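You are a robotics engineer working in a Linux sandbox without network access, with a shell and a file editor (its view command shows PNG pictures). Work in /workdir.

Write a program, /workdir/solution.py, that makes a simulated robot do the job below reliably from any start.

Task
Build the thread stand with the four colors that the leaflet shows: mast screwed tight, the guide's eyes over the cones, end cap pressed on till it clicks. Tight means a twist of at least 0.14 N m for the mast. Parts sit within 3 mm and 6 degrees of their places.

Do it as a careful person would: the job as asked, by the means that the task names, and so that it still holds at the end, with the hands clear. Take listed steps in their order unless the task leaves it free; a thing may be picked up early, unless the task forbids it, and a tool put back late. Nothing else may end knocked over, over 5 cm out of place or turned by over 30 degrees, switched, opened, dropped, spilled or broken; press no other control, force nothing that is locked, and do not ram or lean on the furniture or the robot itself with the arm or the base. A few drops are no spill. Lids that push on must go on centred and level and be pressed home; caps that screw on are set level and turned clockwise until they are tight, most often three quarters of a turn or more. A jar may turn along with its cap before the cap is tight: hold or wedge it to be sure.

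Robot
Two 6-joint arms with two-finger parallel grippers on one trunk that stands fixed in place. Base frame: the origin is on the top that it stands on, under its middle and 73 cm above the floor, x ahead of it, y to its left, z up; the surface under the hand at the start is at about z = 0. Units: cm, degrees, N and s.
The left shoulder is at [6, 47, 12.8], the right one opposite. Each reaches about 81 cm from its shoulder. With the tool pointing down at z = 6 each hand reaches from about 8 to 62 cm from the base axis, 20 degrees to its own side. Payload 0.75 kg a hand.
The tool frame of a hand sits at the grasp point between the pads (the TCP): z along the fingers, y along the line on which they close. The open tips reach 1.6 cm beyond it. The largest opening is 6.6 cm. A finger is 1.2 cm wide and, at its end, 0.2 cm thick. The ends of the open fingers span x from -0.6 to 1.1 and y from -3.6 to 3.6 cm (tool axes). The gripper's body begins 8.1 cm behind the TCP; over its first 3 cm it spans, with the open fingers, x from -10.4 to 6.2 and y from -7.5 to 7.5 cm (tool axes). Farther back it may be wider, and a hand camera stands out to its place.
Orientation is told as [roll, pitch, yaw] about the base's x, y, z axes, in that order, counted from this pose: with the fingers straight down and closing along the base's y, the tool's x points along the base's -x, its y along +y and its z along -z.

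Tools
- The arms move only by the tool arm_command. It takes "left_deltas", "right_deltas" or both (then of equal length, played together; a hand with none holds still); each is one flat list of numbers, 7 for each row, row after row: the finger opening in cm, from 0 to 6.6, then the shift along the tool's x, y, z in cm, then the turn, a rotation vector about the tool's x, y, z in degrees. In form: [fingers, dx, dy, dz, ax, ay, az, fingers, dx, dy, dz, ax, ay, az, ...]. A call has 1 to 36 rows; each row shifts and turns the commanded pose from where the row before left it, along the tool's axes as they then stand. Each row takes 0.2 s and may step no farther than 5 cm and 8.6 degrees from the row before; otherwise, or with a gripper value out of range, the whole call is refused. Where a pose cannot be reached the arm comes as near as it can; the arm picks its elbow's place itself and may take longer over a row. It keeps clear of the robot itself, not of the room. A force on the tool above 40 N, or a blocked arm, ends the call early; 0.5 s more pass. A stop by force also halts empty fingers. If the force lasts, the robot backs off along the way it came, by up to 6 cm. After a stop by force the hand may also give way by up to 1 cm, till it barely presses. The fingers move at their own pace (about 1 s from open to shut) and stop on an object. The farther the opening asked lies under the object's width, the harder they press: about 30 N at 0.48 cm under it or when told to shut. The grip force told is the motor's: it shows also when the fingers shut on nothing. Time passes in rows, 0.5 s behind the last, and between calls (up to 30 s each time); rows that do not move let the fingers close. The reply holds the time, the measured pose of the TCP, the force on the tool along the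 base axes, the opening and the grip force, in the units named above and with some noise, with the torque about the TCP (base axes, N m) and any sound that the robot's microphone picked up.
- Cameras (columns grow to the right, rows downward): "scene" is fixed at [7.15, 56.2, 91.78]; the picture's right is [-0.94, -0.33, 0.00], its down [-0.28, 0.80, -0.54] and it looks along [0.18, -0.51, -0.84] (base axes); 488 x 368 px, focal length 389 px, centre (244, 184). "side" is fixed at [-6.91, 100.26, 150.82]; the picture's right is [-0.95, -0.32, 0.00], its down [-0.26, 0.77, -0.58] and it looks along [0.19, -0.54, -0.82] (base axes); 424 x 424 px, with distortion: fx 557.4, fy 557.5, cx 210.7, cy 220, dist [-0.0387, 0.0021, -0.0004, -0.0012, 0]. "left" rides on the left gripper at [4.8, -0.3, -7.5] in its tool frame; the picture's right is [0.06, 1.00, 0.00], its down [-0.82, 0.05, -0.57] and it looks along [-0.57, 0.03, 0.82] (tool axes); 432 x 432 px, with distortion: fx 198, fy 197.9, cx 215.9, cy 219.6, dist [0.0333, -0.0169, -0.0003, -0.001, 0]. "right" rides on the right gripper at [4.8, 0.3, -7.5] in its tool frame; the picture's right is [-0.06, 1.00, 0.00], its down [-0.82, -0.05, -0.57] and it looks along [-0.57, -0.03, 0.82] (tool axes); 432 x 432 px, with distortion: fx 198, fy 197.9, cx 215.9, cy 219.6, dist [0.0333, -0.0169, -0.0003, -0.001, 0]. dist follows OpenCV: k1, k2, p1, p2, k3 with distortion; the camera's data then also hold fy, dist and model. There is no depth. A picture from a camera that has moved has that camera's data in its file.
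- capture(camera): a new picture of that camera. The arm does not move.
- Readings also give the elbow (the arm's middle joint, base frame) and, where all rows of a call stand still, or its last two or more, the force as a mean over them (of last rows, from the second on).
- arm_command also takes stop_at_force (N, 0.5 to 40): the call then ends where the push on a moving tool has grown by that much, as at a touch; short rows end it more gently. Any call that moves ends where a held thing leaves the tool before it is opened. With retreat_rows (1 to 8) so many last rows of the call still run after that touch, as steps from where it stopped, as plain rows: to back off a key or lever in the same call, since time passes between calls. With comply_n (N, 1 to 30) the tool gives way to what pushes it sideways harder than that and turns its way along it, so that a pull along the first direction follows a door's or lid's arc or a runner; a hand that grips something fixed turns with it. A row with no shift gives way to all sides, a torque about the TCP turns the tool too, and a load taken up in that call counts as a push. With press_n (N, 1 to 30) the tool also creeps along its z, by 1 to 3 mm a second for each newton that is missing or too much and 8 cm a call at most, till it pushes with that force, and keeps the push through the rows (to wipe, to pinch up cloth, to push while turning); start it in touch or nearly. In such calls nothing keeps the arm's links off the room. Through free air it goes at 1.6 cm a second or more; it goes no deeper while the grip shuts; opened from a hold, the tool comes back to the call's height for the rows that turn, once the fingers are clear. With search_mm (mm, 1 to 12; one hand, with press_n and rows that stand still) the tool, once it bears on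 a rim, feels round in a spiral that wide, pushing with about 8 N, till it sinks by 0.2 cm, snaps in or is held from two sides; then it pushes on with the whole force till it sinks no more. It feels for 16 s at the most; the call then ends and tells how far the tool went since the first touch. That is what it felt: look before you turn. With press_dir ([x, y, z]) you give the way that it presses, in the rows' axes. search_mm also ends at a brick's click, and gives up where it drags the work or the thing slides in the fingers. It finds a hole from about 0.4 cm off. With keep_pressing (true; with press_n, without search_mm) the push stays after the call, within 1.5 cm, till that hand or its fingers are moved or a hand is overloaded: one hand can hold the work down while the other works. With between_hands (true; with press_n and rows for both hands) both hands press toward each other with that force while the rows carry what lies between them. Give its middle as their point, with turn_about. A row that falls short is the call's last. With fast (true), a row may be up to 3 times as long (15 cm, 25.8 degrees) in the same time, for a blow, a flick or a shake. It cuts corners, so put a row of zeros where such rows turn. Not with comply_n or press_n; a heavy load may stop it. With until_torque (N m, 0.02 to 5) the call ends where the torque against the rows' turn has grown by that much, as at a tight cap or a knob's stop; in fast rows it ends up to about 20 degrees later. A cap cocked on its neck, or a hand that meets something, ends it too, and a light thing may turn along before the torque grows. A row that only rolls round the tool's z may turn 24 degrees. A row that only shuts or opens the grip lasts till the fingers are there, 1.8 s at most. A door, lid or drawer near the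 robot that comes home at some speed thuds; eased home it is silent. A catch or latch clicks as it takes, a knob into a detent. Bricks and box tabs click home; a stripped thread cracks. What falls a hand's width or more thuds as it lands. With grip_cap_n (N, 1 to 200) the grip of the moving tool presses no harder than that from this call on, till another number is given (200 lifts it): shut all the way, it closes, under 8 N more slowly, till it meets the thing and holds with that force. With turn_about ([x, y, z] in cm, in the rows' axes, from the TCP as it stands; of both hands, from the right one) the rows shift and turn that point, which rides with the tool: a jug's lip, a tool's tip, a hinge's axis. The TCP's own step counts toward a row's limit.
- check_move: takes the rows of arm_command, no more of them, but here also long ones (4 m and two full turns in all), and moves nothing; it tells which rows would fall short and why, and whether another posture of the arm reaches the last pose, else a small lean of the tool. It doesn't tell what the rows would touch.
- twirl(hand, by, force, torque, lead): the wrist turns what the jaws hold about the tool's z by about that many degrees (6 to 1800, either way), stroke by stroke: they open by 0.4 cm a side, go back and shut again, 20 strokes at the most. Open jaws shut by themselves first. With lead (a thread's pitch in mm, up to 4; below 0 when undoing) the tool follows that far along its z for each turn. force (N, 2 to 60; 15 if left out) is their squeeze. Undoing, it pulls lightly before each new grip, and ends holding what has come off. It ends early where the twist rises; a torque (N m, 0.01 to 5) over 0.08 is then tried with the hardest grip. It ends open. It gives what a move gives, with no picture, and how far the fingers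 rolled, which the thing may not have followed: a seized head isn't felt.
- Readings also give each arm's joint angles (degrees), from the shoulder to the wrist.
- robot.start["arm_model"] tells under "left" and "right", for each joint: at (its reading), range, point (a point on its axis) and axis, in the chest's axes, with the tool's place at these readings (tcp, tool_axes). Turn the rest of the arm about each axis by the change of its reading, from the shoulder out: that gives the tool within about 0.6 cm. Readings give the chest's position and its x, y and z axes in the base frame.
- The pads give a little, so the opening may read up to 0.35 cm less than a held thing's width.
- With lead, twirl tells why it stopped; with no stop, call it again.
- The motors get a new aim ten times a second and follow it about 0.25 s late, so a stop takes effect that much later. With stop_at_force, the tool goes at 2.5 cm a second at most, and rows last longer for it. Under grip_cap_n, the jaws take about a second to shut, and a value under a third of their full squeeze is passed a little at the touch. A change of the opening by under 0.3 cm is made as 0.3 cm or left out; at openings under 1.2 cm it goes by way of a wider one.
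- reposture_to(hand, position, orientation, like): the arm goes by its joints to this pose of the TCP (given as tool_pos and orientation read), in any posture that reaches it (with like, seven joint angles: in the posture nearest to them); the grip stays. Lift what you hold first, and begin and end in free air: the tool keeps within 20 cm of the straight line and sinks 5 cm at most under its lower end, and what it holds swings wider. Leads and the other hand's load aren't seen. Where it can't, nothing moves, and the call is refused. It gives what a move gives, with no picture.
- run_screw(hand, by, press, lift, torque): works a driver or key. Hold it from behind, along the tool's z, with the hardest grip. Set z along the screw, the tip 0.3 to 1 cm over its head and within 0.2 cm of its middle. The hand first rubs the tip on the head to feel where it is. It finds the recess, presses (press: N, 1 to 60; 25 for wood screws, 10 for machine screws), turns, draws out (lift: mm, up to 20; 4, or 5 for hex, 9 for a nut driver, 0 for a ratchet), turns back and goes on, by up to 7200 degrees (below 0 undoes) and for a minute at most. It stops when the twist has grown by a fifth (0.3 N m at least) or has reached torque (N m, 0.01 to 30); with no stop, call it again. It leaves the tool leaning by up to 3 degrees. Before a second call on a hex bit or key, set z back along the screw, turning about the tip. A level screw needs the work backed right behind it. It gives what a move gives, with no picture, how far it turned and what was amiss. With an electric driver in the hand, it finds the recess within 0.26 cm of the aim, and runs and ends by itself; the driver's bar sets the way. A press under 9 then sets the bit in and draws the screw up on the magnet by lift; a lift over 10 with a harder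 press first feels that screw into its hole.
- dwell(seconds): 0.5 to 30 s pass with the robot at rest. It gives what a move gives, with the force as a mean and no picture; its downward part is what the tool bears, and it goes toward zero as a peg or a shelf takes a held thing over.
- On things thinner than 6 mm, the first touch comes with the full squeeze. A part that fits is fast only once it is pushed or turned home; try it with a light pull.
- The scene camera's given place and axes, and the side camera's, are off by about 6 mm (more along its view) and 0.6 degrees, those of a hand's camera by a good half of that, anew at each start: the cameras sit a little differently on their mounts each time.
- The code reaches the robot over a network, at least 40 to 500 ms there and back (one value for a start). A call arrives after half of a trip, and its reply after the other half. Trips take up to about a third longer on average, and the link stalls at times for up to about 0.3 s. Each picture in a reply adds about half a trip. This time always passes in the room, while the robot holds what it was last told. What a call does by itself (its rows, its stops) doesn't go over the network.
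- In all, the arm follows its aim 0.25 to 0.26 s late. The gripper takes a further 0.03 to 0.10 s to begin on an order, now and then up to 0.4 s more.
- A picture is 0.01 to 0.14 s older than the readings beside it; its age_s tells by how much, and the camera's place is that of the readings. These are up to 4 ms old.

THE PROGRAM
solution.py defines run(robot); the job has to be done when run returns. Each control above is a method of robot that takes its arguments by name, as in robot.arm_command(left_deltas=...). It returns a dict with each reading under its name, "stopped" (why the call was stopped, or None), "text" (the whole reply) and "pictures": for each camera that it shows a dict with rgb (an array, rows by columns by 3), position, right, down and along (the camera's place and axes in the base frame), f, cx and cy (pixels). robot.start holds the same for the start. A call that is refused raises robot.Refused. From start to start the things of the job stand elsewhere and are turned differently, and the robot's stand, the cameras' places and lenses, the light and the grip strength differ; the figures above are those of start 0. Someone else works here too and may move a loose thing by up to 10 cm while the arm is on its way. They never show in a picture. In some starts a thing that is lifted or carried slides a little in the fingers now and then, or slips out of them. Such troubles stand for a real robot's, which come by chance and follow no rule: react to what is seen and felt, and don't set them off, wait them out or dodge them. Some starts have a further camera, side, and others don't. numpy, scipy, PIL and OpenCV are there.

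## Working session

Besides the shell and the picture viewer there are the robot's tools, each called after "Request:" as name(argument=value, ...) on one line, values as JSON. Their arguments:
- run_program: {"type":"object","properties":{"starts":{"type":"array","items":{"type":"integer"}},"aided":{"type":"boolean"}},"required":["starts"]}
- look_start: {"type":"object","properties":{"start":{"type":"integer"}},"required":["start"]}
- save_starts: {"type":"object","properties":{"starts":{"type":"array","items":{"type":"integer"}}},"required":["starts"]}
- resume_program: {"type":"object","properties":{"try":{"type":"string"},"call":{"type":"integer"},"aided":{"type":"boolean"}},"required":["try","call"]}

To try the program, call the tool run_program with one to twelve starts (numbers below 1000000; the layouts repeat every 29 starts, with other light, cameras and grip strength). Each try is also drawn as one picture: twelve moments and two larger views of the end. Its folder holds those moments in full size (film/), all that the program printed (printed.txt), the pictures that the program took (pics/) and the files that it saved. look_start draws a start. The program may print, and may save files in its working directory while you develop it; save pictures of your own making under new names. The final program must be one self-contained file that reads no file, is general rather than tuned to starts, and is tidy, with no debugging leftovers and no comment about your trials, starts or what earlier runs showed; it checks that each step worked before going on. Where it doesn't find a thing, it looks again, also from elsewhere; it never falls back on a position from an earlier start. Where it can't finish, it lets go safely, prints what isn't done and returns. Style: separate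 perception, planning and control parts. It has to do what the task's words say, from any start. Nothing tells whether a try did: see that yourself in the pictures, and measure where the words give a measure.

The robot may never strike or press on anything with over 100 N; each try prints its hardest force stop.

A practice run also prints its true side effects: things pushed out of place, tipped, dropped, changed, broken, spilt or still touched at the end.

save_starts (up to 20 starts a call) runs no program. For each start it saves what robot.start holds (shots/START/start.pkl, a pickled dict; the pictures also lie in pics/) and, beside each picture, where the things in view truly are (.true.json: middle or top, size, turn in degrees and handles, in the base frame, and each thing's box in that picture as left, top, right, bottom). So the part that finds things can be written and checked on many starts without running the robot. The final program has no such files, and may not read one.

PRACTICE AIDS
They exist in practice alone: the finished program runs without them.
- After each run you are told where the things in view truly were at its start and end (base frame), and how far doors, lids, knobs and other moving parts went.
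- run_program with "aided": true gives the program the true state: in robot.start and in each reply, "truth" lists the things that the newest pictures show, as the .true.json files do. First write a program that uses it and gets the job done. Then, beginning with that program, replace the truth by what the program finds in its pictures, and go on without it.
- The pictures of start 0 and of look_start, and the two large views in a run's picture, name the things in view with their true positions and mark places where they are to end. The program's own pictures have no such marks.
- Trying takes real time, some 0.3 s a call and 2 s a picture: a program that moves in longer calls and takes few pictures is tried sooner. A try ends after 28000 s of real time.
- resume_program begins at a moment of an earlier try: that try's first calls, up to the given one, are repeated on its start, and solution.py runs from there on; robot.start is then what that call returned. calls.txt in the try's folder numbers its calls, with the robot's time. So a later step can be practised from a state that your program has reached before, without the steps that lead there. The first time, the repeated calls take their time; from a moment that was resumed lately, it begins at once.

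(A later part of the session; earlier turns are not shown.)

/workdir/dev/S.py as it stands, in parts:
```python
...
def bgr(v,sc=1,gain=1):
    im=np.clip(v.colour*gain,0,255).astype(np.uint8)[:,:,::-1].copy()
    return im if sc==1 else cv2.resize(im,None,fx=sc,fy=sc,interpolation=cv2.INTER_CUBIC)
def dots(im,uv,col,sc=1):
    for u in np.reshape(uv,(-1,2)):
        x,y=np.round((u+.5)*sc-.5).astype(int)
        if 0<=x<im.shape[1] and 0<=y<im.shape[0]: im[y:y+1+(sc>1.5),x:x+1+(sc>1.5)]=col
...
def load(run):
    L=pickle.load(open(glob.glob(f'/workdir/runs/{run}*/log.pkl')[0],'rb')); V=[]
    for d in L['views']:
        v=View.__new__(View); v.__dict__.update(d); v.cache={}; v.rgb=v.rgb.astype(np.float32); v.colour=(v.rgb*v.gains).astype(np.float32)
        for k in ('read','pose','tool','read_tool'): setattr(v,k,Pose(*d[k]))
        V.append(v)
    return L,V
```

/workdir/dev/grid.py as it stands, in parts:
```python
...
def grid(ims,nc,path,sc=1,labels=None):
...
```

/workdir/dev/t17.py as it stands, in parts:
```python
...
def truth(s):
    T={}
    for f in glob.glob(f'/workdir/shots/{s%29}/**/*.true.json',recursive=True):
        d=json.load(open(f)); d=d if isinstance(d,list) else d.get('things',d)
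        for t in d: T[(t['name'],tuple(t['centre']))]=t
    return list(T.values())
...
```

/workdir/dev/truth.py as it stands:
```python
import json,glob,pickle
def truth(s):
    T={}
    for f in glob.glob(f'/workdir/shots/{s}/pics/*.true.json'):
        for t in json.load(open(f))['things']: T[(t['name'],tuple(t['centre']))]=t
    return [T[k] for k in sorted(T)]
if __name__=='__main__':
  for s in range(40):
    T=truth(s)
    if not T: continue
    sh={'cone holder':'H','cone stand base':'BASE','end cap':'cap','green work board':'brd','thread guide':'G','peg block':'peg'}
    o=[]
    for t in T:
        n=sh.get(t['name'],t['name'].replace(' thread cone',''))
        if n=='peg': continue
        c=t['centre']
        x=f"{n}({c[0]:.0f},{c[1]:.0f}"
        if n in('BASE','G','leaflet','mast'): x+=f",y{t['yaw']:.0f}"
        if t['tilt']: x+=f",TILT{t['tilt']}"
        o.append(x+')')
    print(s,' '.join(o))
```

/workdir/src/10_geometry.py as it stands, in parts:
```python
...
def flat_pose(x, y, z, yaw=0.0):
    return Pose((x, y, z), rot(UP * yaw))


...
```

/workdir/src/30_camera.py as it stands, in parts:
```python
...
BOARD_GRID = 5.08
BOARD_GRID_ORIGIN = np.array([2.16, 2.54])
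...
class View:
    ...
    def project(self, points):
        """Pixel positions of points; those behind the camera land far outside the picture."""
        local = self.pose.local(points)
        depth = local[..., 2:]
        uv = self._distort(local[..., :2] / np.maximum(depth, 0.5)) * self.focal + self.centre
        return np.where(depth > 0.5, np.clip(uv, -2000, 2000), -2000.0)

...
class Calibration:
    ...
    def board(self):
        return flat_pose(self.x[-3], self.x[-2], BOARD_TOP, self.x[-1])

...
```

```bash
cd /workdir; cat src/60_plan.py src/70_control.py; cat dev/rec.py dev/build.py
```

```text
# ======================================================================================
# Planning: free paths and grasps
# ======================================================================================
SAFE_GAP = 1.5
EASY_POSTURE = np.array([[-150, 150], [-95, 64], [26, 170], [-130, 130], [14, 118], [-165, 165]])


def segment_distance(points, a, b):
    along = np.clip((points - a) @ (b - a) / ((b - a) @ (b - a)), 0, 1)
    return np.linalg.norm(points - a - along[:, None] * (b - a), axis=1).min(initial=99.0)


class Space:
    """The room as one arm meets it, with what that arm carries."""

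    def __init__(self, arm, board, obstacles, opening, load=None):
        self.arm, self.board, self.obstacles, self.load = arm, board, obstacles, load
        self.tall = obstacles[obstacles[:, 2] > 9]
        self.fingers = finger_shape(round(opening, 1))

    def posture(self, pose):
        """Joint angles for a tool pose, or None where it isn't in easy reach."""
        q = self.arm.solve(pose)
        if q is None or (q < EASY_POSTURE[:, 0]).any() or (q > EASY_POSTURE[:, 1]).any():
            return None
        return q

    def gap(self, q, low=False, loaded=True):
        """The least distance of arm and load from anything. Fingers may skim the ground if `low`."""
        tool, joints = self.arm.place(q)
        body, fingers = tool(HAND_BODY.corners), tool(self.fingers.corners)
        hand = np.vstack([body, fingers])
        on_board = self.board.local(hand)
        local = tool.local(self.obstacles)
        skim = (fingers[:, 2] - ground_height(self.board, fingers)).min()
        gaps = [HAND_BODY.distance(local), self.fingers.distance(local) + 0.6 * low,
                (body[:, 2] - ground_height(self.board, body)).min(), 6.0 if low and skim > 0 else skim,
                (BOARD_HALF[0] + 2.5 + 0.45 * hand[:, 2] - on_board[:, 0]).min(),
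                np.maximum(hand[:, 0] - 7, np.minimum(np.abs(hand[:, 1]) - 12, 30 - hand[:, 2])).min(),
                flat_distance(tool.p, joints[1]) - 14, (68 - np.abs(hand[:, 1])).min(),
                segment_distance(self.tall, joints[3], joints[4]) - 4.5,
                segment_distance(self.tall, joints[2], joints[3]) - 3.5,
                segment_distance(self.tall, joints[1], joints[2]) - 3.5]
        if self.load and loaded:
            pose = tool @ self.load.pose
            corners = pose(self.load.shape.corners)
            gaps += [self.load.shape.distance(pose.local(self.obstacles)),
                     (corners[:, 2] - ground_height(self.board, corners)).min()]
        return min(gaps)

    def cost(self, pose, rise):
        """How awkward it is to work at a tool pose and up to `rise` above it; infinite if it can't be."""
        path = [self.posture(pose.raised(height)) for height in np.linspace(rise, 0, int(rise / 3.5) + 2)]
        if any(q is None for q in path):
            return np.inf
        worst = 0.0
        for q in path[::-1]:
            gap = self.gap(q, low=True, loaded=False)
            if gap < 0.8:
                return np.inf
            strain = (max(0, 45 - q[2]) / 10) ** 2 + (q[3] / 45) ** 2 + (max(0, 30 - q[4]) / 8) ** 2 + (q[5] / 110) ** 2
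            worst = max(worst, strain + max(0, 3 - gap) ** 2)
        return worst

    def best(self, poses, rise):
        """The least awkward of some tool poses: (cost, pose)."""
        return min(((self.cost(pose, rise), pose) for pose in poses), key=lambda option: option[0])

    def line(self, start, goal):
        """Postures along a straight line between two tool poses, or None."""
        count = int(max(np.linalg.norm(goal.p - start.p), np.linalg.norm(rotvec(start.R.T @ goal.R)) / 4) / 1.5) + 2
        path = [self.arm.solve(start.toward(goal, share)) for share in np.linspace(0, 1, count)]
        return None if any(q is None for q in path) else np.array(path)

    def _length(self, a, b):
        return float(np.abs((b - a) * [0.9, 0.9, 0.7, 0.35, 0.4, 0.25]).max())

    def _sweep(self, corners):
        steps = [np.linspace(a, b, int(self._length(a, b) / 1.2) + 2)[1:] for a, b in zip(corners, corners[1:])]
        return np.vstack([corners[0]] + steps)

    def _lifted(self, q, height):
        """This posture with the hand raised, and drawn in toward the shoulder as far as needed."""
        pose = self.arm.place(q)[0]
        inward = unit((self.arm.chain.shoulder - pose.p) * [1, 1, 0])
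        options = (self.posture(pose.raised(height).shifted(inward * back)) for back in range(0, 18, 3))
        return next((found for found in options if found is not None), None) if height else q

    def route(self, start, goal):
        """A free path between two postures, by way of raised and side-stepped ones where needed."""
        ends = [min(SAFE_GAP, self.gap(q)) - 0.15 for q in (start, goal)]
        ups, downs = ([q for q in (self._lifted(end, height) for height in (0, 4, 8, 13, 19, 26)) if q is not None]
                      for end in (start, goal))
        plans = []
        for up, down in itertools.product(ups, downs):
            plans.append([start, up, down, goal])
            for waist, elbow in ((0, 30), (-18, 0), (18, 0), (0, -20), (-18, 30), (18, 30)):
                middle = (up + down) / 2 + [waist, -0.6 * elbow, elbow, 0, -0.4 * elbow, waist]
                if (middle > EASY_POSTURE[:, 0]).all() and (middle < EASY_POSTURE[:, 1]).all():
                    plans.append([start, up, middle, down, goal])
        plans.sort(key=lambda plan: sum(self._length(a, b) for a, b in zip(plan, plan[1:])) + 6 * len(plan))

        @functools.lru_cache(maxsize=None)
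        def free(a, b):
            for q in np.random.default_rng(0).permutation(self._sweep([np.array(a), np.array(b)])):
                need = min(SAFE_GAP, ends[0] + 0.15 * self._length(start, q), ends[1] + 0.15 * self._length(q, goal))
                if self.gap(q) < need:
                    return False
            return True

        for plan in plans:
            if all(free(tuple(a), tuple(b)) for a, b in zip(plan, plan[1:])):
                return self._sweep(plan)
        return None
# ======================================================================================
# Control: moving soft arms accurately
# ======================================================================================
class Arm:
    """One arm. Its joints trail their commands by a sag and by a play that follows the last move."""
    SAG = np.array([0.0, -0.88, -0.45, 0.0, 0.0, 0.0])
    PLAY = np.array([0.18, 0.7, 0.45, 0.13, 0.2, 0.15])

    def __init__(self, hand, calibration):
        self.hand, self.calibration, self.chain = hand, calibration, calibration.chains[hand]
        self.play, self.way = self.PLAY.copy(), np.zeros(6)
        self.grip, self.load, self.aim = FULL_OPENING, None, None

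    def note(self, reply):
        turn = Rotation.from_euler("xyz", reply[self.hand + "_orientation"], degrees=True).as_matrix()
        self.read = Pose(reply[self.hand + "_tool_pos"], turn @ TOOL_DOWN)
        self.opening = reply[self.hand + "_opening"]
        self.force = np.array(reply[self.hand + "_contact_force"])
        self.torque = np.array(reply[self.hand + "_torque"])
        joints, finer = np.array(reply[self.hand + "_joint angles"])[Chain.JOINTS], self.chain.inverse(self.read)
        self.read_q = finer if finer is not None and np.abs(finer - joints).max() < 2 else joints

    def resume(self):
        """Takes the command to be where a free arm's would be."""
        self.aim = self.read_q + self.SAG + self.way * self.play

    @property
    def q(self):
        return self.read_q + self.calibration.offsets(self.hand, self.read_q)

    @property
    def pose(self):
        return self.place(self.q)[0]

    def place(self, q):
        """The true tool pose and a point on each joint's axis, for true joint angles."""
        tool, _, joints = self.chain.forward(q)
        return tool.shifted(self.calibration.shift(self.hand)), joints

    def solve(self, pose):
        return self.chain.inverse(pose.shifted(-self.calibration.shift(self.hand)))

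    def cloud(self):
        tool, joints = self.place(self.q)
        links = np.vstack([np.linspace(joints[1], joints[2], 12), np.linspace(joints[2], joints[4], 12)])
        hand = np.vstack([HAND_BODY.cloud[::5], finger_shape(round(self.opening, 1)).cloud[::3]])
        return np.vstack([tool(hand)] + [links + 4 * side for side in np.vstack([np.eye(3), -np.eye(3)])])

    def paced(self, path, speed):
        """The path cut into rows of at most `speed` cm, with a gentle start and end."""
        poses = [self.chain.forward(q)[0] for q in path]
        length = np.r_[0, np.cumsum([max(np.linalg.norm(b.p - a.p), 0.55 * np.linalg.norm(rotvec(a.R.T @ b.R)), 1e-6)
                                     for a, b in zip(poses, poses[1:])])]
        steps = next(s for s in (np.minimum(np.minimum(np.arange(1, n + 1), np.arange(n, 0, -1) - 0.4) / 2.5, 1)
                                 for n in itertools.count(1)) if speed * s.sum() >= length[-1])
        at = np.cumsum(steps) / steps.sum() * length[-1]
        return np.stack([np.interp(at, length, path[:, j]) for j in range(6)], 1)

    def rows(self, postures):
        """The rows that take the arm through these true postures."""
        rows, last, pose = [], self.q, self.chain.forward(self.aim)[0]
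        for q in postures:
            self.way = np.where(np.abs(q - last) > 0.02, np.sign(q - last), self.way)
            last = np.where(np.abs(q - last) > 0.02, q, last)
            offsets = self.calibration.offsets(self.hand, q - self.calibration.offsets(self.hand, q))
            self.aim = q - offsets + self.SAG + self.way * self.play
            goal = self.chain.forward(self.aim)[0]
            count = int(max(np.linalg.norm(goal.p - pose.p) / 4.9, np.linalg.norm(rotvec(pose.R.T @ goal.R)) / 8.5)) + 1
            for k in range(count):
                step = pose.toward(goal, k / count).inverse() @ pose.toward(goal, (k + 1) / count)
                rows.append([self.grip, *step.p, *rotvec(step.R)])
            pose = goal
        return rows

    def roll_rows(self, angle, step=23.5):
        """The rows that turn the last joint alone to this reading."""
        turn = (angle - self.aim[5]) * np.sign(self.chain.axes[5] @ self.chain.tool.axis)
        count = int(abs(turn) / step) + 1
        self.aim[5] = angle
        return [[self.grip, 0, 0, 0, 0, 0, turn / count]] * count

    def still(self, count=1):
        return [[self.grip, 0, 0, 0, 0, 0, 0]] * count


class Hands:
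    """Both arms and their cameras."""

    def __init__(self, robot):
        self.robot = robot
        self.calibration = Calibration({hand: Chain(robot.start, hand) for hand in ("left", "right")})
        self.arms = self.left, self.right = [Arm(hand, self.calibration) for hand in ("left", "right")]
        self.gains = {hand: np.ones(3) for hand in ("left", "right")}
        self.note(robot.start)
        for arm in self.arms:
            arm.resume()

    def other(self, arm):
        return self.right if arm is self.left else self.left

    def note(self, reply):
        self.reply = reply
        for arm in self.arms:
            arm.note(reply)
        return reply

    def send(self, rows, **options):
        """Plays rows for one or both arms; tells why the robot stopped short, if it did."""
        count = max(len(own) for own in rows.values())
        rows = {arm: own + arm.still(count - len(own)) for arm, own in rows.items()}
        for first in range(0, count, 36):
            deltas = {arm.hand + "_deltas": [float(v) for row in own[first:first + 36] for v in row]
                      for arm, own in rows.items()}
            stopped = self.note(self.robot.arm_command(**deltas, **options))["stopped"]
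            if stopped:
                for arm in rows:
                    arm.way, arm.aim = np.zeros(6), arm.read_q.copy()
                return stopped
        return None

    def follow(self, paths, speed=3.5, free=True, **options):
        """Moves arms along paths of true postures. `free` tells that nothing is in the way."""
        ways = {arm: arm.way for arm in paths}
        stopped = self.send({arm: arm.rows(arm.paced(path, speed)) for arm, path in paths.items()}, **options)
        if free and not stopped:
            for arm, path in paths.items():
                turned = (ways[arm] * arm.way < 0) & (np.abs(path[-1] - path[0]) > 1.5)
                lesson = np.clip((path[-1] - arm.q) * arm.way, -0.5, 0.5) * turned
                arm.play = np.clip(arm.play + 0.06 * lesson, 0.6 * arm.PLAY, 1.8 * arm.PLAY)
                arm.resume()
        return stopped

    def set_grip(self, arm, opening, **options):
        arm.grip = float(np.clip(opening, 0, FULL_OPENING))
        self.send({arm: arm.still(2)}, **options)

    def relax(self, arm):
        """Takes out of the command whatever pushes on the work, so that nothing springs on release."""
        arm.way = np.zeros(6)
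        self.send({arm: arm.rows([arm.q]) + arm.still()})

    def nudge(self, arm, pose, point, free=True):
        """A small step that brings a point of the tool to where `pose` has it. Big joints that
        would have to turn back a little stay put, and the wrist makes up for them."""
        q, goal = arm.q, arm.solve(pose)
        if goal is None:
            raise Trouble("a place is out of reach")
        step = goal - q
        stuck = (step * arm.way < 0) & (np.abs(step) < [0.08, 0.35, 0.35, 0, 0, 0.5])
        if stuck.any():
            tool, axes, joints = arm.chain.forward(q)
            slope = Chain.jacobian(axes, joints, tool(point)) * np.array([0.02, 0.02, 0.02, 1, 1, 0.15])[:, None]
            rest = slope[:, ~stuck]
            step[~stuck] += np.linalg.solve(rest.T @ rest + 1e-3 * np.eye(rest.shape[1]),
                                            rest.T @ slope[:, stuck] @ step[stuck])
            step[stuck] = 0
        return self.follow({arm: np.array([q, q + step])}, 2.0, free)

    def picture(self, arm):
        picture = self.robot.capture(camera=arm.hand)["pictures"][arm.hand]
        view = View(picture, arm.hand, arm.read_q, arm.read, arm.opening)
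        self.gains[arm.hand] = view.balance(self.gains[arm.hand])
        return view

    def look(self, arm):
        view = self.picture(arm)
        self.calibration.add(view)
        return view
import pickle, time, traceback, json
REC = {'views': [], 'calls': []}
def note(*a):
    with open('note.txt', 'a') as f:
        print(*[np.round(x, 2) if isinstance(x, (np.ndarray, float, np.floating)) else x for x in a], file=f)
def pp(p): return 'p%s t%.1f/%.0f y%.1f' % (np.round(p.p, 2), p.tilt, heading(p.axis), p.yaw)
np.set_printoptions(suppress=True, linewidth=200)
def _slim(v):
    d = dict(v.__dict__); d.pop('cache'); d['gains'] = d.pop('colour')[200:230, 200:230].sum((0, 1)) / np.maximum(v.rgb[200:230, 200:230].sum((0, 1)), 1e-6); d['rgb'] = v.rgb.astype(np.uint8)
    for k in ('read', 'pose', 'tool', 'read_tool'): d[k] = (d[k].p, d[k].R)
    return d
_picture = Hands.picture
def _pic(self, arm):
    v = _picture(self, arm); v.index = len(REC['views']); v.clock = self.reply['clock']; REC['views'].append(v); return v
Hands.picture = _pic
class Logged:
    def __init__(s, robot): s.r = robot; s.start = robot.start; s.Refused = robot.Refused; s.n = 0; s.truth = robot.start.get('truth')
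    def __getattr__(s, name):
        def call(**k):
            r = getattr(s.r, name)(**k); s.n += 1
            if r.get('truth'): s.truth = r['truth']
            if name != 'capture':
                hs = [h for h in ('left', 'right') if h + '_deltas' in k or k.get('hand') == h]
                o = {a: b for a, b in k.items() if not a.endswith('_deltas')}
                if 'clock' in r:
                    note('  #%d %.1fs' % (s.n, r['clock']), name if name != 'arm_command' else '', o or '', *[
                        '%s n%d %s %s F%s T%s g%.2f/%.0f' % (h[0], len(k.get(h + '_deltas', ())) // 7, r[h + '_tool_pos'], r[h + '_orientation'], r[h + '_contact_force'], r[h + '_torque'], r[h + '_opening'], r[h + '_gripper_force']) for h in hs], r['stopped'] or '')
                extra = [l for l in r['text'].split('\n') if not l.startswith(('left', 'right', 'clock', 'chest', 'stops so far'))]
                if extra: note('    TEXT', ' | '.join(extra)[:500])
                REC['calls'].append((name, k, {a: b for a, b in r.items() if a != 'pictures'}))
            return r
        return call
def dump(robot, **extra):
    st = {a: b for a, b in robot.start.items()}
    pickle.dump(dict(start=st, views=[_slim(v) for v in REC['views']], calls=REC['calls'], marks=MARKS, **extra), open('log.pkl', 'wb'))
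def save_state(c):
    cal = c.hands.calibration
    return dict(cal=(cal.x, cal.mean, cal.info), parts=[(p.name, p.pose.p, p.pose.R) for p in c.parts], gains=c.hands.gains,
                arms=[(a.way, a.aim, a.play, a.grip, a.load and (a.load.name, a.load.pose.p, a.load.pose.R)) for a in c.hands.arms])
def shape_of(n): return CONES.get(n) or dict(base=BASE, holder=HOLDER, mast=MAST, block=PEG_BLOCK, cap=CAP, guide=GUIDE)[n]
def load_state(c, s):
    cal = c.hands.calibration; cal.x, cal.mean, cal.info = s['cal']; c.hands.gains = s['gains']
    c.parts = [Part(n, shape_of(n), Pose(p, R)) for n, p, R in s['parts']]
    for a, (a.way, a.aim, a.play, a.grip, l) in zip(c.hands.arms, s['arms']): a.load = l and Part(l[0], shape_of(l[0]), Pose(*l[1:]))
RESUME = None
MARKS = {}
def mark(c, name): MARKS[name] = pickle.loads(pickle.dumps((c.hands.robot.n, save_state(c)))); note('MARK', name, c.hands.robot.n)
def tr(robot, *names):
    for t in robot.truth or []:
        if t['name'] in names: note('   truth', {k: v for k, v in t.items() if k not in ('box', 'size')})
import glob,sys,pickle,base64
def text(extra=(),pre=''):
    t='\n\n'.join(open(f).read().rstrip('\n')+'\n' for f in sorted(glob.glob('/workdir/src/*.py'))+list(extra)).replace('\n\n\n\n','\n\n\n')
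    return t+pre
if __name__=='__main__':
    a=sys.argv[1:]; pre=''
    if a and a[0]=='--state':
        run,name=a[1].split(':'); a=a[2:]
        L=pickle.load(open(glob.glob(f'/workdir/runs/{run}*/log.pkl')[0],'rb')); n,s=L['marks'][name]
        pre='\nimport base64\nRESUME=(%d,%r,pickle.loads(base64.b64decode(%r)))\n'%(n,name,base64.b64encode(pickle.dumps(s)).decode()); print('resume call',n, list(L['marks']))
    open('/workdir/solution.py','w').write(text(a,pre))
```

```bash
cd /workdir; cat dev/cell0.py dev/ecommon.py dev/truthparts.py dev/grid.py dev/n.sh; python3 dev/truth.py
```

```text
SURVEY = [(27, 17, 30, -35, 0), (31, 19, 30, -80, -12), (26, 22, 30, 10, 15), (38, 30, 30, -20, -12),
          (34, 36, 31, 100, 0), (30, 50, 31, 30, -10), (38, 52, 30, -70, 12)]
class Cell:
    def __init__(self, robot):
        self.hands = Hands(robot); self.parts = []
    def space(self, arm, ignore=(), opening=None):
        clouds = [p.pose(p.shape.cloud) for p in self.parts if p not in ignore] + [self.hands.other(arm).cloud()]
        return Space(arm, self.hands.calibration.board, np.vstack(clouds), arm.opening if opening is None else opening, arm.load)
    def survey(self):
        H = self.hands; views = [H.picture(a) for a in H.arms]
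        H.follow({a: np.array([a.q, a.solve(Pose(np.r_[a.pose.p[:2] - 4 * unit((a.pose.p - a.chain.shoulder)[:2]), 30], a.pose.R))]) for a in H.arms})
        for x, y, z, yaw, lean in SURVEY:
            H.follow({a: np.linspace(a.q, a.solve(tool_pose((x, s * y, z), s * yaw, lean)), 10) for a, s in zip(H.arms, (1, -1))}, 4.2)
            views += [H.picture(a) for a in H.arms]
        note('calib', H.calibration.solve(views), H.calibration.x); return views
    def go(self, arm, pose, ignore=(), speed=3.5):
        sp = self.space(arm, ignore); t = time.time(); path = sp.route(arm.q, arm.solve(pose))
        if path is None: raise Trouble('no route')
        self.hands.follow({arm: path}, speed); note('go miss', arm.pose.p - pose.p, 'plan %.2fs' % (time.time() - t), arm.play)
    def slide(self, arm, pose, speed=2.0, **k):
        s = self.hands.follow({arm: self.space(arm).line(arm.pose, pose)}, speed, **k); note('slide miss', arm.pose.p - pose.p); return s
    def settle(self, arm, pose, point, tol=0.05, n=5):
        for i in range(n):
            e = pose(point) - arm.pose(point)
            if np.hypot(*e[:2]) < tol and abs(e[2]) < 0.2: break
            self.hands.nudge(arm, pose, point); note('nudge miss', arm.pose(point) - pose(point))
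    def refit(self, part, views, spread=(.05, .05, 5, 1, 1, .03), **k):
        f = fit_pose(views, part.shape, part.pose, spread, [o for o in self.parts if o is not part], **k)
        note('fit', part.name, [v.index for v in views][-3:], pp(f.pose), 'moved', f.pose.p - part.pose.p, f.share, f.count)
        if f.holds(.4): part.pose = f.pose
        return f
    def named(self, n): return [p for p in self.parts if p.name == n]
def around(pose, height, lean): return [pose @ tool_pose((0, 0, height), yaw, lean) for yaw in range(0, 360, 15)]
FLAT = (.05, .05, 5, 1, 1, .03)
def choose(c, arm, part, seat, height, leans, wide, narrow, rise, drop, ignore=()):
    opts = []
    for lean in leans:
        a, g = c.space(arm, [part, *ignore], wide).best(around(part.pose, height, lean), rise); b, t = c.space(arm, [part], narrow).best(around(seat, height, lean), drop)
        opts.append((a + b + (lean / 15) ** 2, lean, g, t))
    cost, lean, g, t = min(opts, key=lambda o: o[0]); note('PART', part.name, cost, lean, pp(g), pp(t))
    if cost == np.inf: raise Trouble('no grasp')
    return g, t
def pick(c, arm, part, g, wide, rise, spread=(.05, .05, .01, 1, 1, .03)):
    H = c.hands; hold = part.pose.inverse() @ g
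    arm.grip = wide; c.go(arm, g.raised(rise)); c.refit(part, [H.look(arm)], spread); g = part.pose @ hold
    c.slide(arm, g.raised(.5)); c.settle(arm, g, np.zeros(3), .1); H.set_grip(arm, 0)
    arm.load = Part(part.name, part.shape, arm.pose.inverse() @ part.pose); c.parts.remove(part)
    if c.slide(arm, arm.pose.raised(4), 1.2): raise Trouble('lost')
def aim(c, arm, part, seat_of, keep_yaw=False):
    H = c.hands; base, = c.named('base')
    v = H.look(arm); part.pose = v.tool @ arm.load.pose; c.parts.append(part)
    c.refit(part, [v], (3, 3, 3, .3, .3, .3)); note('in hand was', pp(arm.load.pose.inverse())); arm.load.pose = v.tool.inverse() @ part.pose; note('now', pp(arm.load.pose.inverse()))
    c.refit(base, [v]); seat = arm.pose @ v.tool.inverse() @ seat_of(v); now = arm.pose @ arm.load.pose; c.parts.remove(part)
    return seat, (seat if keep_yaw else Pose(seat.p, swing(now.axis, seat.axis) @ now.R)) @ arm.load.pose.inverse()
def trial(c, arm, t, seat, top, off, depth=.9):
    pt = arm.load.pose.p; t = t.shifted(np.r_[off, 0])
    c.slide(arm, t.raised(top + 1.2), 1.5); c.settle(arm, t.raised(top + .4), pt, .04); before = arm.pose(pt) - seat.p
    s = c.slide(arm, t.raised(top - depth), .5, free=False); f = arm.pose(pt) - seat.p; note('TRIAL', off, 'before', before, 'foot', f, 'depth', top - f[2], s, arm.force); return top - f[2] > .4
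def letgo(c, arm, part, opening, rise):
    H = c.hands; H.relax(arm); part.pose = arm.pose @ arm.load.pose; H.set_grip(arm, opening); arm.load = None; arm.resume(); c.slide(arm, arm.pose.raised(rise)); c.parts.append(part)
def begin(robot):
    robot = Logged(robot); c = Cell(robot); robot.n = RESUME[0]; load_state(c, RESUME[2]); return robot, c
def mast_aim(c, L):
    H = c.hands; base, = c.named('base'); v = H.look(L); p0 = v.tool @ L.load.pose
    f = max((fit_pose([v], MAST, p0, (3, 3, .01, 1, 1, .3), start=p0.turned(np.r_[d, 0], p0([0, 0, 19.6]))) for d in ((0, 0), (1, 0), (-1, 0), (0, 1), (0, -1))), key=lambda f: f.share)
    L.load.pose = v.tool.inverse() @ f.pose
    g = fit_pose([v], BASE, base.pose, FLAT); base.pose = g.pose if g.holds(.6) else base.pose
    seat = L.pose @ v.tool.inverse() @ base.pose @ Pose(BOSS); now = L.pose @ L.load.pose
    note('mast in hand', L.load.pose.p, L.load.pose([0, 0, 19.6]), f.share, 'foot - seat', now.p - seat.p, 'tilt', now.tilt, g.share)
    return seat, Pose(seat.p, swing(now.axis, seat.axis) @ now.R) @ L.load.pose.inverse()
def low(lean): return 1.6 * np.cos(np.radians(lean)) + .65 * abs(np.sin(np.radians(lean))) + .2
def held_fit(c, arm, v, spread=(6, 6, 6, .3, .3, .3)):
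    f = fit_pose([v], arm.load.shape, v.tool @ arm.load.pose, spread, reaches=(10, 6, 3, 2)); note('in hand was', pp(arm.load.pose.inverse()), 'now', pp(f.pose.inverse() @ v.tool), f.share, f.count)
    if f.holds(.4): arm.load.pose = v.tool.inverse() @ f.pose
    return Part('held', arm.load.shape, v.tool @ arm.load.pose)
STIFF = np.array([43., 265., 227., 10.4, 37., 10.4])
def bend(arm, q, force, point=(0, 0, 0)):
    tool, axes, joints = arm.chain.forward(q)
    return np.degrees(cross(axes, tool(point) - joints) @ force / 100 / STIFF)
def truth_parts(things):
    out=[]; seen=set()
    for t in things:
        k=(t['name'],tuple(t['centre']))
        if k in seen: continue
        seen.add(k); n=t['name']; x,y,_=t['centre']; z=t['foot_top_z'][0]
        if n=='cone stand base': out.append(Part('base',BASE,flat_pose(x,y,.9,t['yaw'])))
        elif n=='cone holder': out.append(Part('holder',HOLDER,flat_pose(x,y,z)))
        elif n.endswith('thread cone'): out.append(Part(n.split()[0],CONES[n.split()[0]],flat_pose(x,y,z)))
        elif n=='mast': out.append(Part('mast',MAST,flat_pose(x,y,z)))
        elif n=='peg block': out.append(Part('block',PEG_BLOCK,flat_pose(x,y,z,t['yaw'])))
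        elif n=='end cap': out.append(Part('cap',CAP,flat_pose(x,y,z)))
        elif n=='thread guide': out.append(Part('guide',GUIDE,flat_pose(x,y,z,t['yaw'])@Pose((0,2.85,0))))
    return out
import cv2, numpy as np, sys
def grid(ims,nc,path,sc=1,labels=None):
    out=[]
    for i,im in enumerate(ims):
        if isinstance(im,str): 
            lab=im.split('/')[-1][:-4]; im=cv2.imread(im)
        else: lab=str(i)
        if labels: lab=str(labels[i])
        if sc!=1: im=cv2.resize(im,None,fx=sc,fy=sc,interpolation=cv2.INTER_CUBIC)
        im=np.ascontiguousarray(im)
        cv2.putText(im,lab,(5,16),0,0.55,(0,255,255),1); out.append(im)
    H=max(i.shape[0] for i in out);W=max(i.shape[1] for i in out)
    out=[cv2.copyMakeBorder(i,0,H-i.shape[0],0,W-i.shape[1],0) for i in out]
    while len(out)%nc: out.append(out[0]*0)
    cv2.imwrite(path,np.vstack([np.hstack(out[i:i+nc]) for i in range(0,len(out),nc)]))
if __name__=='__main__':
    grid(sys.argv[3:],int(sys.argv[1]),'/workdir/v/m.png',float(sys.argv[2]))
cat /workdir/runs/$1_*/note.txt | sed -e "s/'name': //; s/'foot_top_z'/z/; s/'centre'//" | cut -c1-${2:-170}
0 beige(35,-20) black(26,-38) blue(35,-37) H(26,33) H(35,24) H(35,33) H(43,39) BASE(21,4,y110,TILT6) cap(34,44) brd(34,2) leaflet(61,11,y-86) mast(27,42,y-90) red(26,-28) G(43,2,y-90) white(26,-20)
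1 beige(35,-20) black(26,-38) blue(35,-35) H(26,24) H(35,24) H(40,34) H(42,43) BASE(25,4,y70) cap(47,27) brd(34,2) leaflet(61,16,y-87) mast(27,42,y-90) red(26,-28) G(44,-10,y-90) white(44,-30)
2 beige(35,-10) black(37,-27) blue(35,-18) H(26,34) H(35,34) H(42,35) H(44,43) BASE(23,13,y-57,TILT3) cap(44,52) brd(34,12) leaflet(61,20,y-89) mast(27,52,y-90) red(26,-18) G(44,16,y90) white(45,-15)
3 beige(35,-24) black(34,-56,TILT96) blue(41,-34) H(26,19) H(35,19) H(43,32) H(44,24) BASE(26,-3,y-113) cap(40,40) brd(34,-3) leaflet(61,7,y-90) mast(27,37,y-90) red(26,-34) G(43,-3,y-90) white(26,-24)
4 beige(35,-20) black(31,-40) blue(40,-35) H(26,24) H(26,33) H(35,24) H(38,44) BASE(26,1,y-76) cap(43,28) brd(34,2) leaflet(64,5,y-90) mast(27,42,y-90) red(26,-28) G(43,2,y-90) white(26,-20)
5 beige(35,-20) black(38,-39) blue(43,-25) H(26,33) H(35,24) H(36,44) H(44,26) BASE(27,2,y92) cap(44,40) brd(34,2) leaflet(63,5,y-89) mast(27,42,y-90) red(26,-28) G(43,2,y-90) white(26,-20)
6 beige(35,-20) black(34,-52,TILT96) blue(39,-35) H(26,24) H(35,24) H(40,40) H(43,30) BASE(22,2,y-123,TILT4) cap(35,32) brd(34,2) leaflet(60,11,y-90) mast(27,42,y-90) red(26,-28) G(43,2,y-90) white(26,-20)
7 beige(36,-20) black(40,-38) blue(46,-25) H(34,29) H(34,21) H(35,48,TILT15) H(44,43) BASE(23,-0,y130,TILT2) cap(33,39) brd(35,2) leaflet(62,15,y-85) mast(27,41,y-89) red(27,-29) G(44,23,y91) white(31,-40)
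8 beige(35,-14) black(33,-36) blue(40,-26) H(26,29) H(26,38) H(35,29) H(43,53,TILT15) BASE(30,7,y-90) cap(45,38) brd(34,7) leaflet(62,19,y-87) mast(27,47,y-90) red(26,-24) G(43,7,y-90) white(26,-14)
9 beige(35,-14) black(44,-26) blue(33,-25) H(26,29) H(26,38) H(35,27) H(43,51) BASE(30,7,y-90) cap(40,43) brd(34,7) leaflet(60,23,y-88) mast(27,47,y-90) red(26,-24) G(43,7,y-90) white(47,-17)
10 beige(35,-20) black(26,-38) blue(44,-26) H(26,33) H(35,24) H(36,33) H(44,34) BASE(23,0,y123,TILT2) cap(43,27) brd(34,2) leaflet(61,19,y-85) mast(27,42,y-90) red(26,-28) G(43,2,y-90) white(37,-39)
11 beige(35,-20) black(32,-42) blue(33,-32) H(26,33) H(35,24) H(40,47) H(44,37) BASE(26,2,y72) cap(42,28) brd(34,2) leaflet(63,14,y-90) mast(27,42,y-90) red(26,-28) G(43,5,y-93) white(44,-29)
12 beige(34,-18) black(39,-38) blue(38,-28) H(26,24) H(36,22) H(42,43) H(46,25) BASE(30,2,y-90) cap(47,33) brd(34,2) leaflet(62,6,y-93) mast(27,42,y-90) red(26,-28) G(43,2,y-90) white(26,-20)
13 beige(35,-20) black(46,-25) blue(33,-51,TILT96) H(35,33) H(35,24) H(35,42) H(45,40) BASE(26,3,y89) cap(44,31) brd(34,2) leaflet(63,9,y-89) mast(27,42,y-90) red(26,-28) G(43,2,y-90) white(26,-20)
14 beige(35,-20) black(33,-51,TILT96) blue(35,-31) H(26,24) H(35,24) H(43,46) H(45,35) BASE(25,1,y100) cap(36,44) brd(34,2) leaflet(62,11,y-87) mast(27,42,y-90) red(26,-28) G(40,-0,y92) white(45,-25)
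15 beige(35,-10) black(26,-28) blue(43,-17) H(26,34) H(26,43) H(35,34) H(45,53) BASE(23,11,y-118,TILT4) cap(44,47) brd(34,12) leaflet(60,25,y-90) mast(27,52,y-90) red(26,-18) G(43,12,y-90) white(34,-31)
16 beige(35,-20) black(38,-29) blue(39,-38) H(26,24) H(35,24) H(36,44) H(43,38) BASE(30,2,y-90) cap(43,49,TILT86) brd(34,2) leaflet(63,17,y-88) mast(27,42,y-90) red(26,-28) G(43,2,y-90) white(26,-20)
17 beige(36,-19) black(27,-37) blue(37,-37) H(27,24) H(35,32) H(35,24) H(46,32) BASE(20,1,y56,TILT4) cap(39,39) brd(35,2) leaflet(62,17,y-88) mast(28,42,y-90) red(27,-28) G(44,2,y-90) white(27,-19)
18 beige(35,-20) black(37,-40) blue(45,-26) H(26,24) H(35,24) H(35,33) H(43,32) BASE(30,2,y-90) cap(42,39) brd(34,2) leaflet(63,15,y-89) mast(27,42,y-90) red(26,-28) G(43,2,y-90) white(26,-20)
19 beige(35,-20) black(47,-21) blue(32,-42) H(35,24) H(35,33) H(42,38) H(43,31) BASE(23,2,y84) cap(40,48,TILT30) brd(34,2) leaflet(62,13,y-91) mast(27,42,y-90) red(26,-28) G(36,3,y91) white(43,-31)
20 beige(35,-20) black(36,-36) blue(35,-28) H(35,24) H(40,48,TILT15) H(42,30) H(45,37) BASE(30,2,y-90) cap(34,32) brd(34,2) leaflet(62,16,y-88) mast(27,42,y-90) red(26,-28) G(44,5,y-96) white(26,-20)
21 beige(35,-24) black(39,-37) blue(44,-28) H(26,19) H(35,17) H(39,28) H(45,37) BASE(30,-3,y-90) cap(33,40) brd(34,-3) leaflet(61,11,y-90) mast(27,37,y-90) red(26,-34) G(44,-4,y96) white(26,-24)
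23 beige(35,-10) black(42,-14) blue(36,-28) H(27,42) H(34,8) H(43,51) H(47,40) BASE(23,14,y92) cap(36,56) brd(35,12) leaflet(62,16,y-93) mast(28,51,y-90) red(26,-19) G(44,11,y-90) white(26,-10)
24 beige(35,-20) black(38,-30) blue(44,-22) H(26,33) H(36,22) H(36,48,TILT16) H(44,37) BASE(30,2,y-90) cap(43,44) brd(34,2) leaflet(64,17,y-90) mast(27,42,y-90) red(26,-28) G(44,-1,y-97) white(26,-20)
25 beige(35,-24) black(35,-44) blue(45,-26) H(26,19) H(26,28) H(35,19) H(46,32) BASE(30,-3,y-90) cap(45,38) brd(34,-3) leaflet(62,12,y-89) mast(27,37,y-90) red(26,-34) G(43,-3,y-90) white(26,-24)
26 beige(35,-14) black(35,-33) blue(44,-19) H(26,29) H(26,38) H(35,29) H(41,45) BASE(24,9,y115,TILT3) cap(46,35) brd(34,7) leaflet(62,22,y-87) mast(27,47,y-102) red(26,-24) G(43,7,y-90) white(26,-14)
27 beige(35,-20) black(46,-22) blue(33,-38) H(26,24) H(26,33) H(35,24) H(41,33) BASE(30,2,y-90) cap(21,18) brd(34,2) leaflet(62,22,y-93) mast(27,42,y-90) red(26,-28) G(43,2,y-90) white(26,-20)
28 beige(35,-20) black(39,-38) blue(35,-28) H(35,24) H(35,40) H(43,36) H(44,27) BASE(30,2,y-90) cap(24,50) brd(34,2) leaflet(60,18,y-89) mast(27,42,y-90) red(26,-28) G(43,2,y-90) white(43,-26)
29 beige(35,-20) black(26,-38) blue(35,-37) H(26,33) H(35,24) H(35,33) H(43,39) BASE(21,4,y110,TILT6) cap(34,44) brd(34,2) leaflet(61,11,y-86) mast(27,42,y-90) red(26,-28) G(43,2,y-90) white(26,-20)
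30 beige(35,-20) black(26,-38) blue(35,-35) H(26,24) H(35,24) H(40,34) H(42,43) BASE(25,4,y70) cap(47,27) brd(34,2) leaflet(61,16,y-87) mast(27,42,y-90) red(26,-28) G(44,-10,y-90) white(44,-30)
31 beige(35,-10) black(37,-27) blue(35,-18) H(26,34) H(35,34) H(42,35) H(44,43) BASE(23,13,y-57,TILT3) cap(44,52) brd(34,12) leaflet(61,20,y-89) mast(27,52,y-90) red(26,-18) G(44,16,y90) white(45,-15)
32 beige(35,-24) black(34,-56,TILT96) blue(41,-34) H(26,19) H(35,19) H(43,32) H(44,24) BASE(26,-3,y-113) cap(40,40) brd(34,-3) leaflet(61,7,y-90) mast(27,37,y-90) red(26,-34) G(43,-3,y-90) white(26,-24)
33 beige(35,-20) black(31,-40) blue(40,-35) H(26,24) H(26,33) H(35,24) H(38,44) BASE(26,1,y-76) cap(43,28) brd(34,2) leaflet(64,5,y-90) mast(27,42,y-90) red(26,-28) G(43,2,y-90) white(26,-20)
34 beige(35,-20) black(38,-39) blue(43,-25) H(26,33) H(35,24) H(36,44) H(44,26) BASE(27,2,y92) cap(44,40) brd(34,2) leaflet(63,5,y-89) mast(27,42,y-90) red(26,-28) G(43,2,y-90) white(26,-20)
35 beige(35,-20) black(34,-52,TILT96) blue(39,-35) H(26,24) H(35,24) H(40,40) H(43,30) BASE(22,2,y-123,TILT4) cap(35,32) brd(34,2) leaflet(60,11,y-90) mast(27,42,y-90) red(26,-28) G(43,2,y-90) white(26,-20)
36 beige(36,-20) black(40,-38) blue(46,-25) H(34,29) H(34,21) H(35,48,TILT15) H(44,43) BASE(23,-0,y130,TILT2) cap(33,39) brd(35,2) leaflet(62,15,y-85) mast(27,41,y-89) red(27,-29) G(44,23,y91) white(31,-40)
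37 beige(35,-14) black(33,-36) blue(40,-26) H(26,29) H(26,38) H(35,29) H(43,53,TILT15) BASE(30,7,y-90) cap(45,38) brd(34,7) leaflet(62,19,y-87) mast(27,47,y-107) red(26,-24) G(43,7,y-90) white(26,-14)
38 beige(35,-14) black(44,-26) blue(33,-25) H(26,29) H(26,38) H(35,27) H(43,51) BASE(30,7,y-90) cap(40,43) brd(34,7) leaflet(60,23,y-88) mast(27,47,y-90) red(26,-24) G(43,7,y-90) white(47,-17)
39 beige(35,-20) black(26,-38) blue(44,-26) H(26,33) H(35,24) H(36,33) H(44,34) BASE(23,0,y123,TILT2) cap(43,27) brd(34,2) leaflet(61,19,y-85) mast(27,42,y-120) red(26,-28) G(43,2,y-90) white(37,-39)
```

```bash
cd /workdir; cat > dev/t18.py <<'E'
from S import *
s=int(sys.argv[1]); L,V=load(f'021_start{s}')
grid([bgr(v,1,1.3) for v in V],6,'/workdir/v/m.png',0.7)
E
python3 dev/t18.py 65; cat runs/021_start65/note.txt | grep -v '#' | cut -c1-400
```

```text
seed [35.91  2.89  2.5 ]
calib 0.27 [-0.21 -0.59 -0.46  2.44 -2.08 -4.29  0.2   0.16  0.03 -0.2   0.14 -1.54  0.   -0.41 -0.47 -0.   -0.04  0.06 -1.22 -0.4   0.78  2.25  0.06 -0.38 -0.31  0.11  0.    0.01 -0.06 -0.54  0.01 -0.18 -0.24
  0.    0.04  0.02 35.39  1.56 -0.15]
MARK surveyed 27
```

View /workdir/v/m.png

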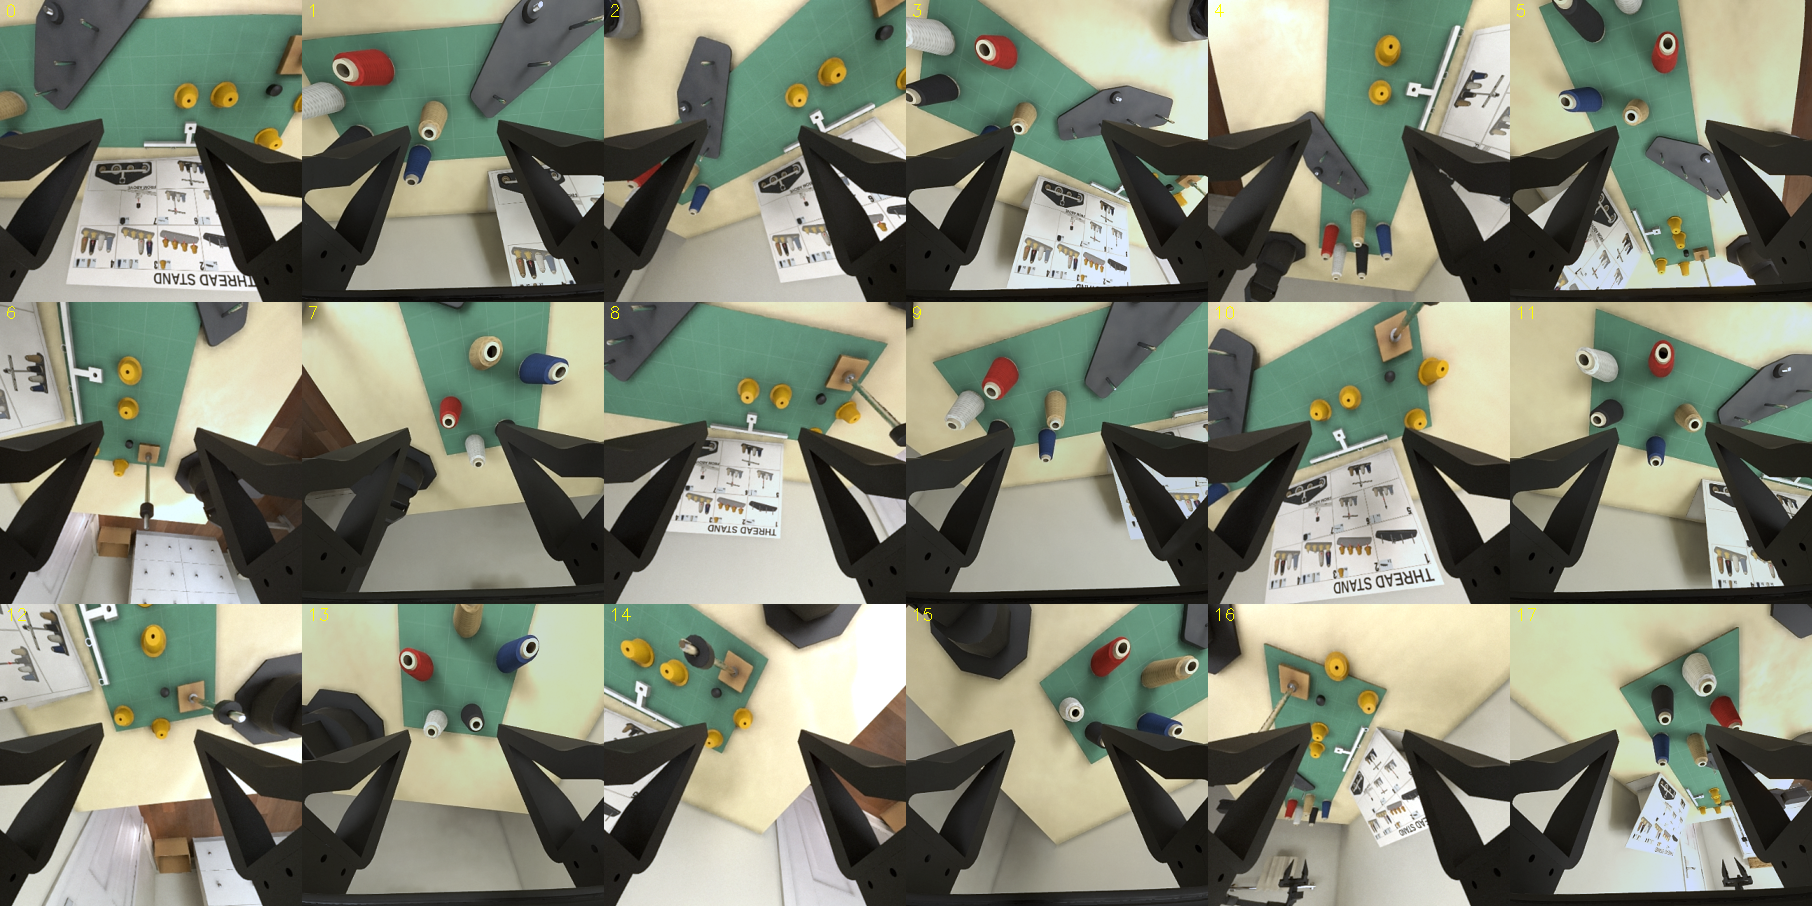

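```bash
cd /workdir; cat > dev/t19.py <<'E'
from t17 import *
for s in range(29):
    T=truth(s)
    for t in T:
        if t['name']=='green work board': print(s,t['centre'],t['size'],t.get('yaw'),t['foot_top_z'])
for s in (58,60,61,64,65,66,71,74,77,81,85,86):
    L,V=load(f'021_start{s}'); x=L['marks']['surveyed'][1]['cal'][0]; print(s,x[9:12],x[27:30],x[-3:],V[0].focal,V[0].centre)
E
python3 dev/t19.py
cat > dev/t20.py <<'E'
from S import *
s=int(sys.argv[1]); L,V=load(f'021_start{s}'); x=L['marks']['surveyed'][1]['cal'][0]; board=flat_pose(x[-3],x[-2],.9,x[-1])
ims=[]
for i in map(int,sys.argv[2:]):
    v=V[i]; im=bgr(v,2,1.5)
    for gx in BOARD_GRID_ORIGIN[0]+BOARD_GRID*np.arange(-3,3):
        for gy in BOARD_GRID_ORIGIN[1]+BOARD_GRID*np.arange(-9,9): dots(im,v.project(board([[gx,gy,0]])),(255,0,255),2)
    for t in np.linspace(-1,1,60):
        for sg in (-1,1): dots(im,v.project(board([[13.5*sg,45*t,0],[13.5*t,45*sg,0]])),(0,0,255),2)
    ims.append(im)
grid(ims,2,'/workdir/v/m.png')
E
python3 dev/t20.py 65 8 10
```

```text
0 [34.5, 2.0, 0.5] [90.0, 27.0, 0.9] -90.0 [0.0, 0.9]
1 [34.5, 2.0, 0.5] [90.0, 27.0, 0.9] -90.0 [0.0, 0.9]
2 [34.5, 12.0, 0.5] [90.0, 27.0, 0.9] -90.0 [0.0, 0.9]
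3 [34.5, -3.0, 0.5] [90.0, 27.0, 0.9] -90.0 [0.0, 0.9]
4 [34.5, 2.0, 0.5] [90.0, 27.0, 0.9] -90.0 [0.0, 0.9]
5 [34.5, 2.0, 0.5] [90.0, 27.0, 0.9] -90.0 [0.0, 0.9]
6 [34.5, 2.0, 0.5] [90.0, 27.0, 0.9] -90.0 [0.0, 0.9]
7 [35.0, 1.7, 0.5] [90.0, 27.0, 0.9] -89.0 [0.0, 0.9]
8 [34.5, 7.0, 0.5] [90.0, 27.0, 0.9] -90.0 [0.0, 0.9]
9 [34.5, 7.0, 0.5] [90.0, 27.0, 0.9] -90.0 [0.0, 0.9]
10 [34.5, 2.0, 0.5] [90.0, 27.0, 0.9] -90.0 [0.0, 0.9]
11 [34.5, 2.0, 0.5] [90.0, 27.0, 0.9] -90.0 [0.0, 0.9]
12 [34.5, 2.0, 0.5] [90.0, 27.0, 0.9] -90.0 [0.0, 0.9]
13 [34.5, 2.0, 0.5] [90.0, 27.0, 0.9] -90.0 [0.0, 0.9]
14 [34.5, 2.0, 0.5] [90.0, 27.0, 0.9] -90.0 [0.0, 0.9]
15 [34.5, 12.0, 0.5] [90.0, 27.0, 0.9] -90.0 [0.0, 0.9]
16 [34.5, 2.0, 0.5] [90.0, 27.0, 0.9] -90.0 [0.0, 0.9]
17 [35.1, 2.3, 0.5] [90.0, 27.0, 0.9] -90.0 [0.0, 0.9]
18 [34.5, 2.0, 0.5] [90.0, 27.0, 0.9] -90.0 [0.0, 0.9]
19 [34.5, 2.0, 0.5] [90.0, 27.0, 0.9] -90.0 [0.0, 0.9]
20 [34.5, 2.0, 0.5] [90.0, 27.0, 0.9] -90.0 [0.0, 0.9]
21 [34.5, -3.0, 0.5] [90.0, 27.0, 0.9] -90.0 [0.0, 0.9]
23 [34.9, 11.5, 0.5] [90.0, 27.0, 0.9] -90.0 [0.0, 0.9]
24 [34.5, 2.0, 0.5] [90.0, 27.0, 0.9] -90.0 [0.0, 0.9]
25 [34.5, -3.0, 0.5] [90.0, 27.0, 0.9] -90.0 [0.0, 0.9]
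26 [34.5, 7.0, 0.5] [90.0, 27.0, 0.9] -90.0 [0.0, 0.9]
27 [34.5, 2.0, 0.5] [90.0, 27.0, 0.9] -90.0 [0.0, 0.9]
28 [34.5, 2.0, 0.5] [90.0, 27.0, 0.9] -90.0 [0.0, 0.9]
58 [-0.36 -0.06  0.07] [-0.16 -0.1  -0.22] [34.01  2.03 -0.24] [198.  197.9] [215.4 219.1]
60 [0.32 0.02 0.12] [-0.27 -0.6   0.24] [34.59 12.25  0.28] [198.  197.9] [215.4 219.1]
61 [ 0.32  0.18 -0.25] [ 0.17  0.38 -0.14] [34.67 -3.35 -0.83] [198.  197.9] [215.4 219.1]
64 [-0.01  0.25  0.13] [-0.09  0.15 -0.02] [34.72  1.61 -1.27] [198.  197.9] [215.4 219.1]
65 [-0.2   0.14 -1.54] [ 0.01 -0.06 -0.54] [35.39  1.56 -0.15] [198.  197.9] [215.4 219.1]
66 [-0.39  0.2   0.42] [-0.01 -0.07  0.28] [34.54  7.06 -0.13] [198.  197.9] [215.4 219.1]
71 [-0.4   0.16  0.44] [-0.05 -0.2   0.48] [34.44  2.06  0.32] [198.  197.9] [215.4 219.1]
74 [-0.33 -0.16  0.02] [-0.39  0.19  0.36] [34.58  2.01  0.27] [198.  197.9] [215.4 219.1]
77 [0.12 0.16 0.28] [-0.94  0.18  0.12] [34.5   1.9  -0.49] [198.  197.9] [215.4 219.1]
81 [ 0.09  0.05 -0.44] [-0.04  0.04 -0.05] [34.26 11.52 -0.13] [198.  197.9] [215.4 219.1]
85 [ 0.02 -0.1  -0.04] [ 0.49  0.16 -0.21] [34.11  1.73 -0.26] [198.  197.9] [215.4 219.1]
86 [ 0.2  -0.11  0.5 ] [ 0.32  0.12 -0.12] [33.96  2.2   0.14] [198.  197.9] [215.4 219.1]
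```

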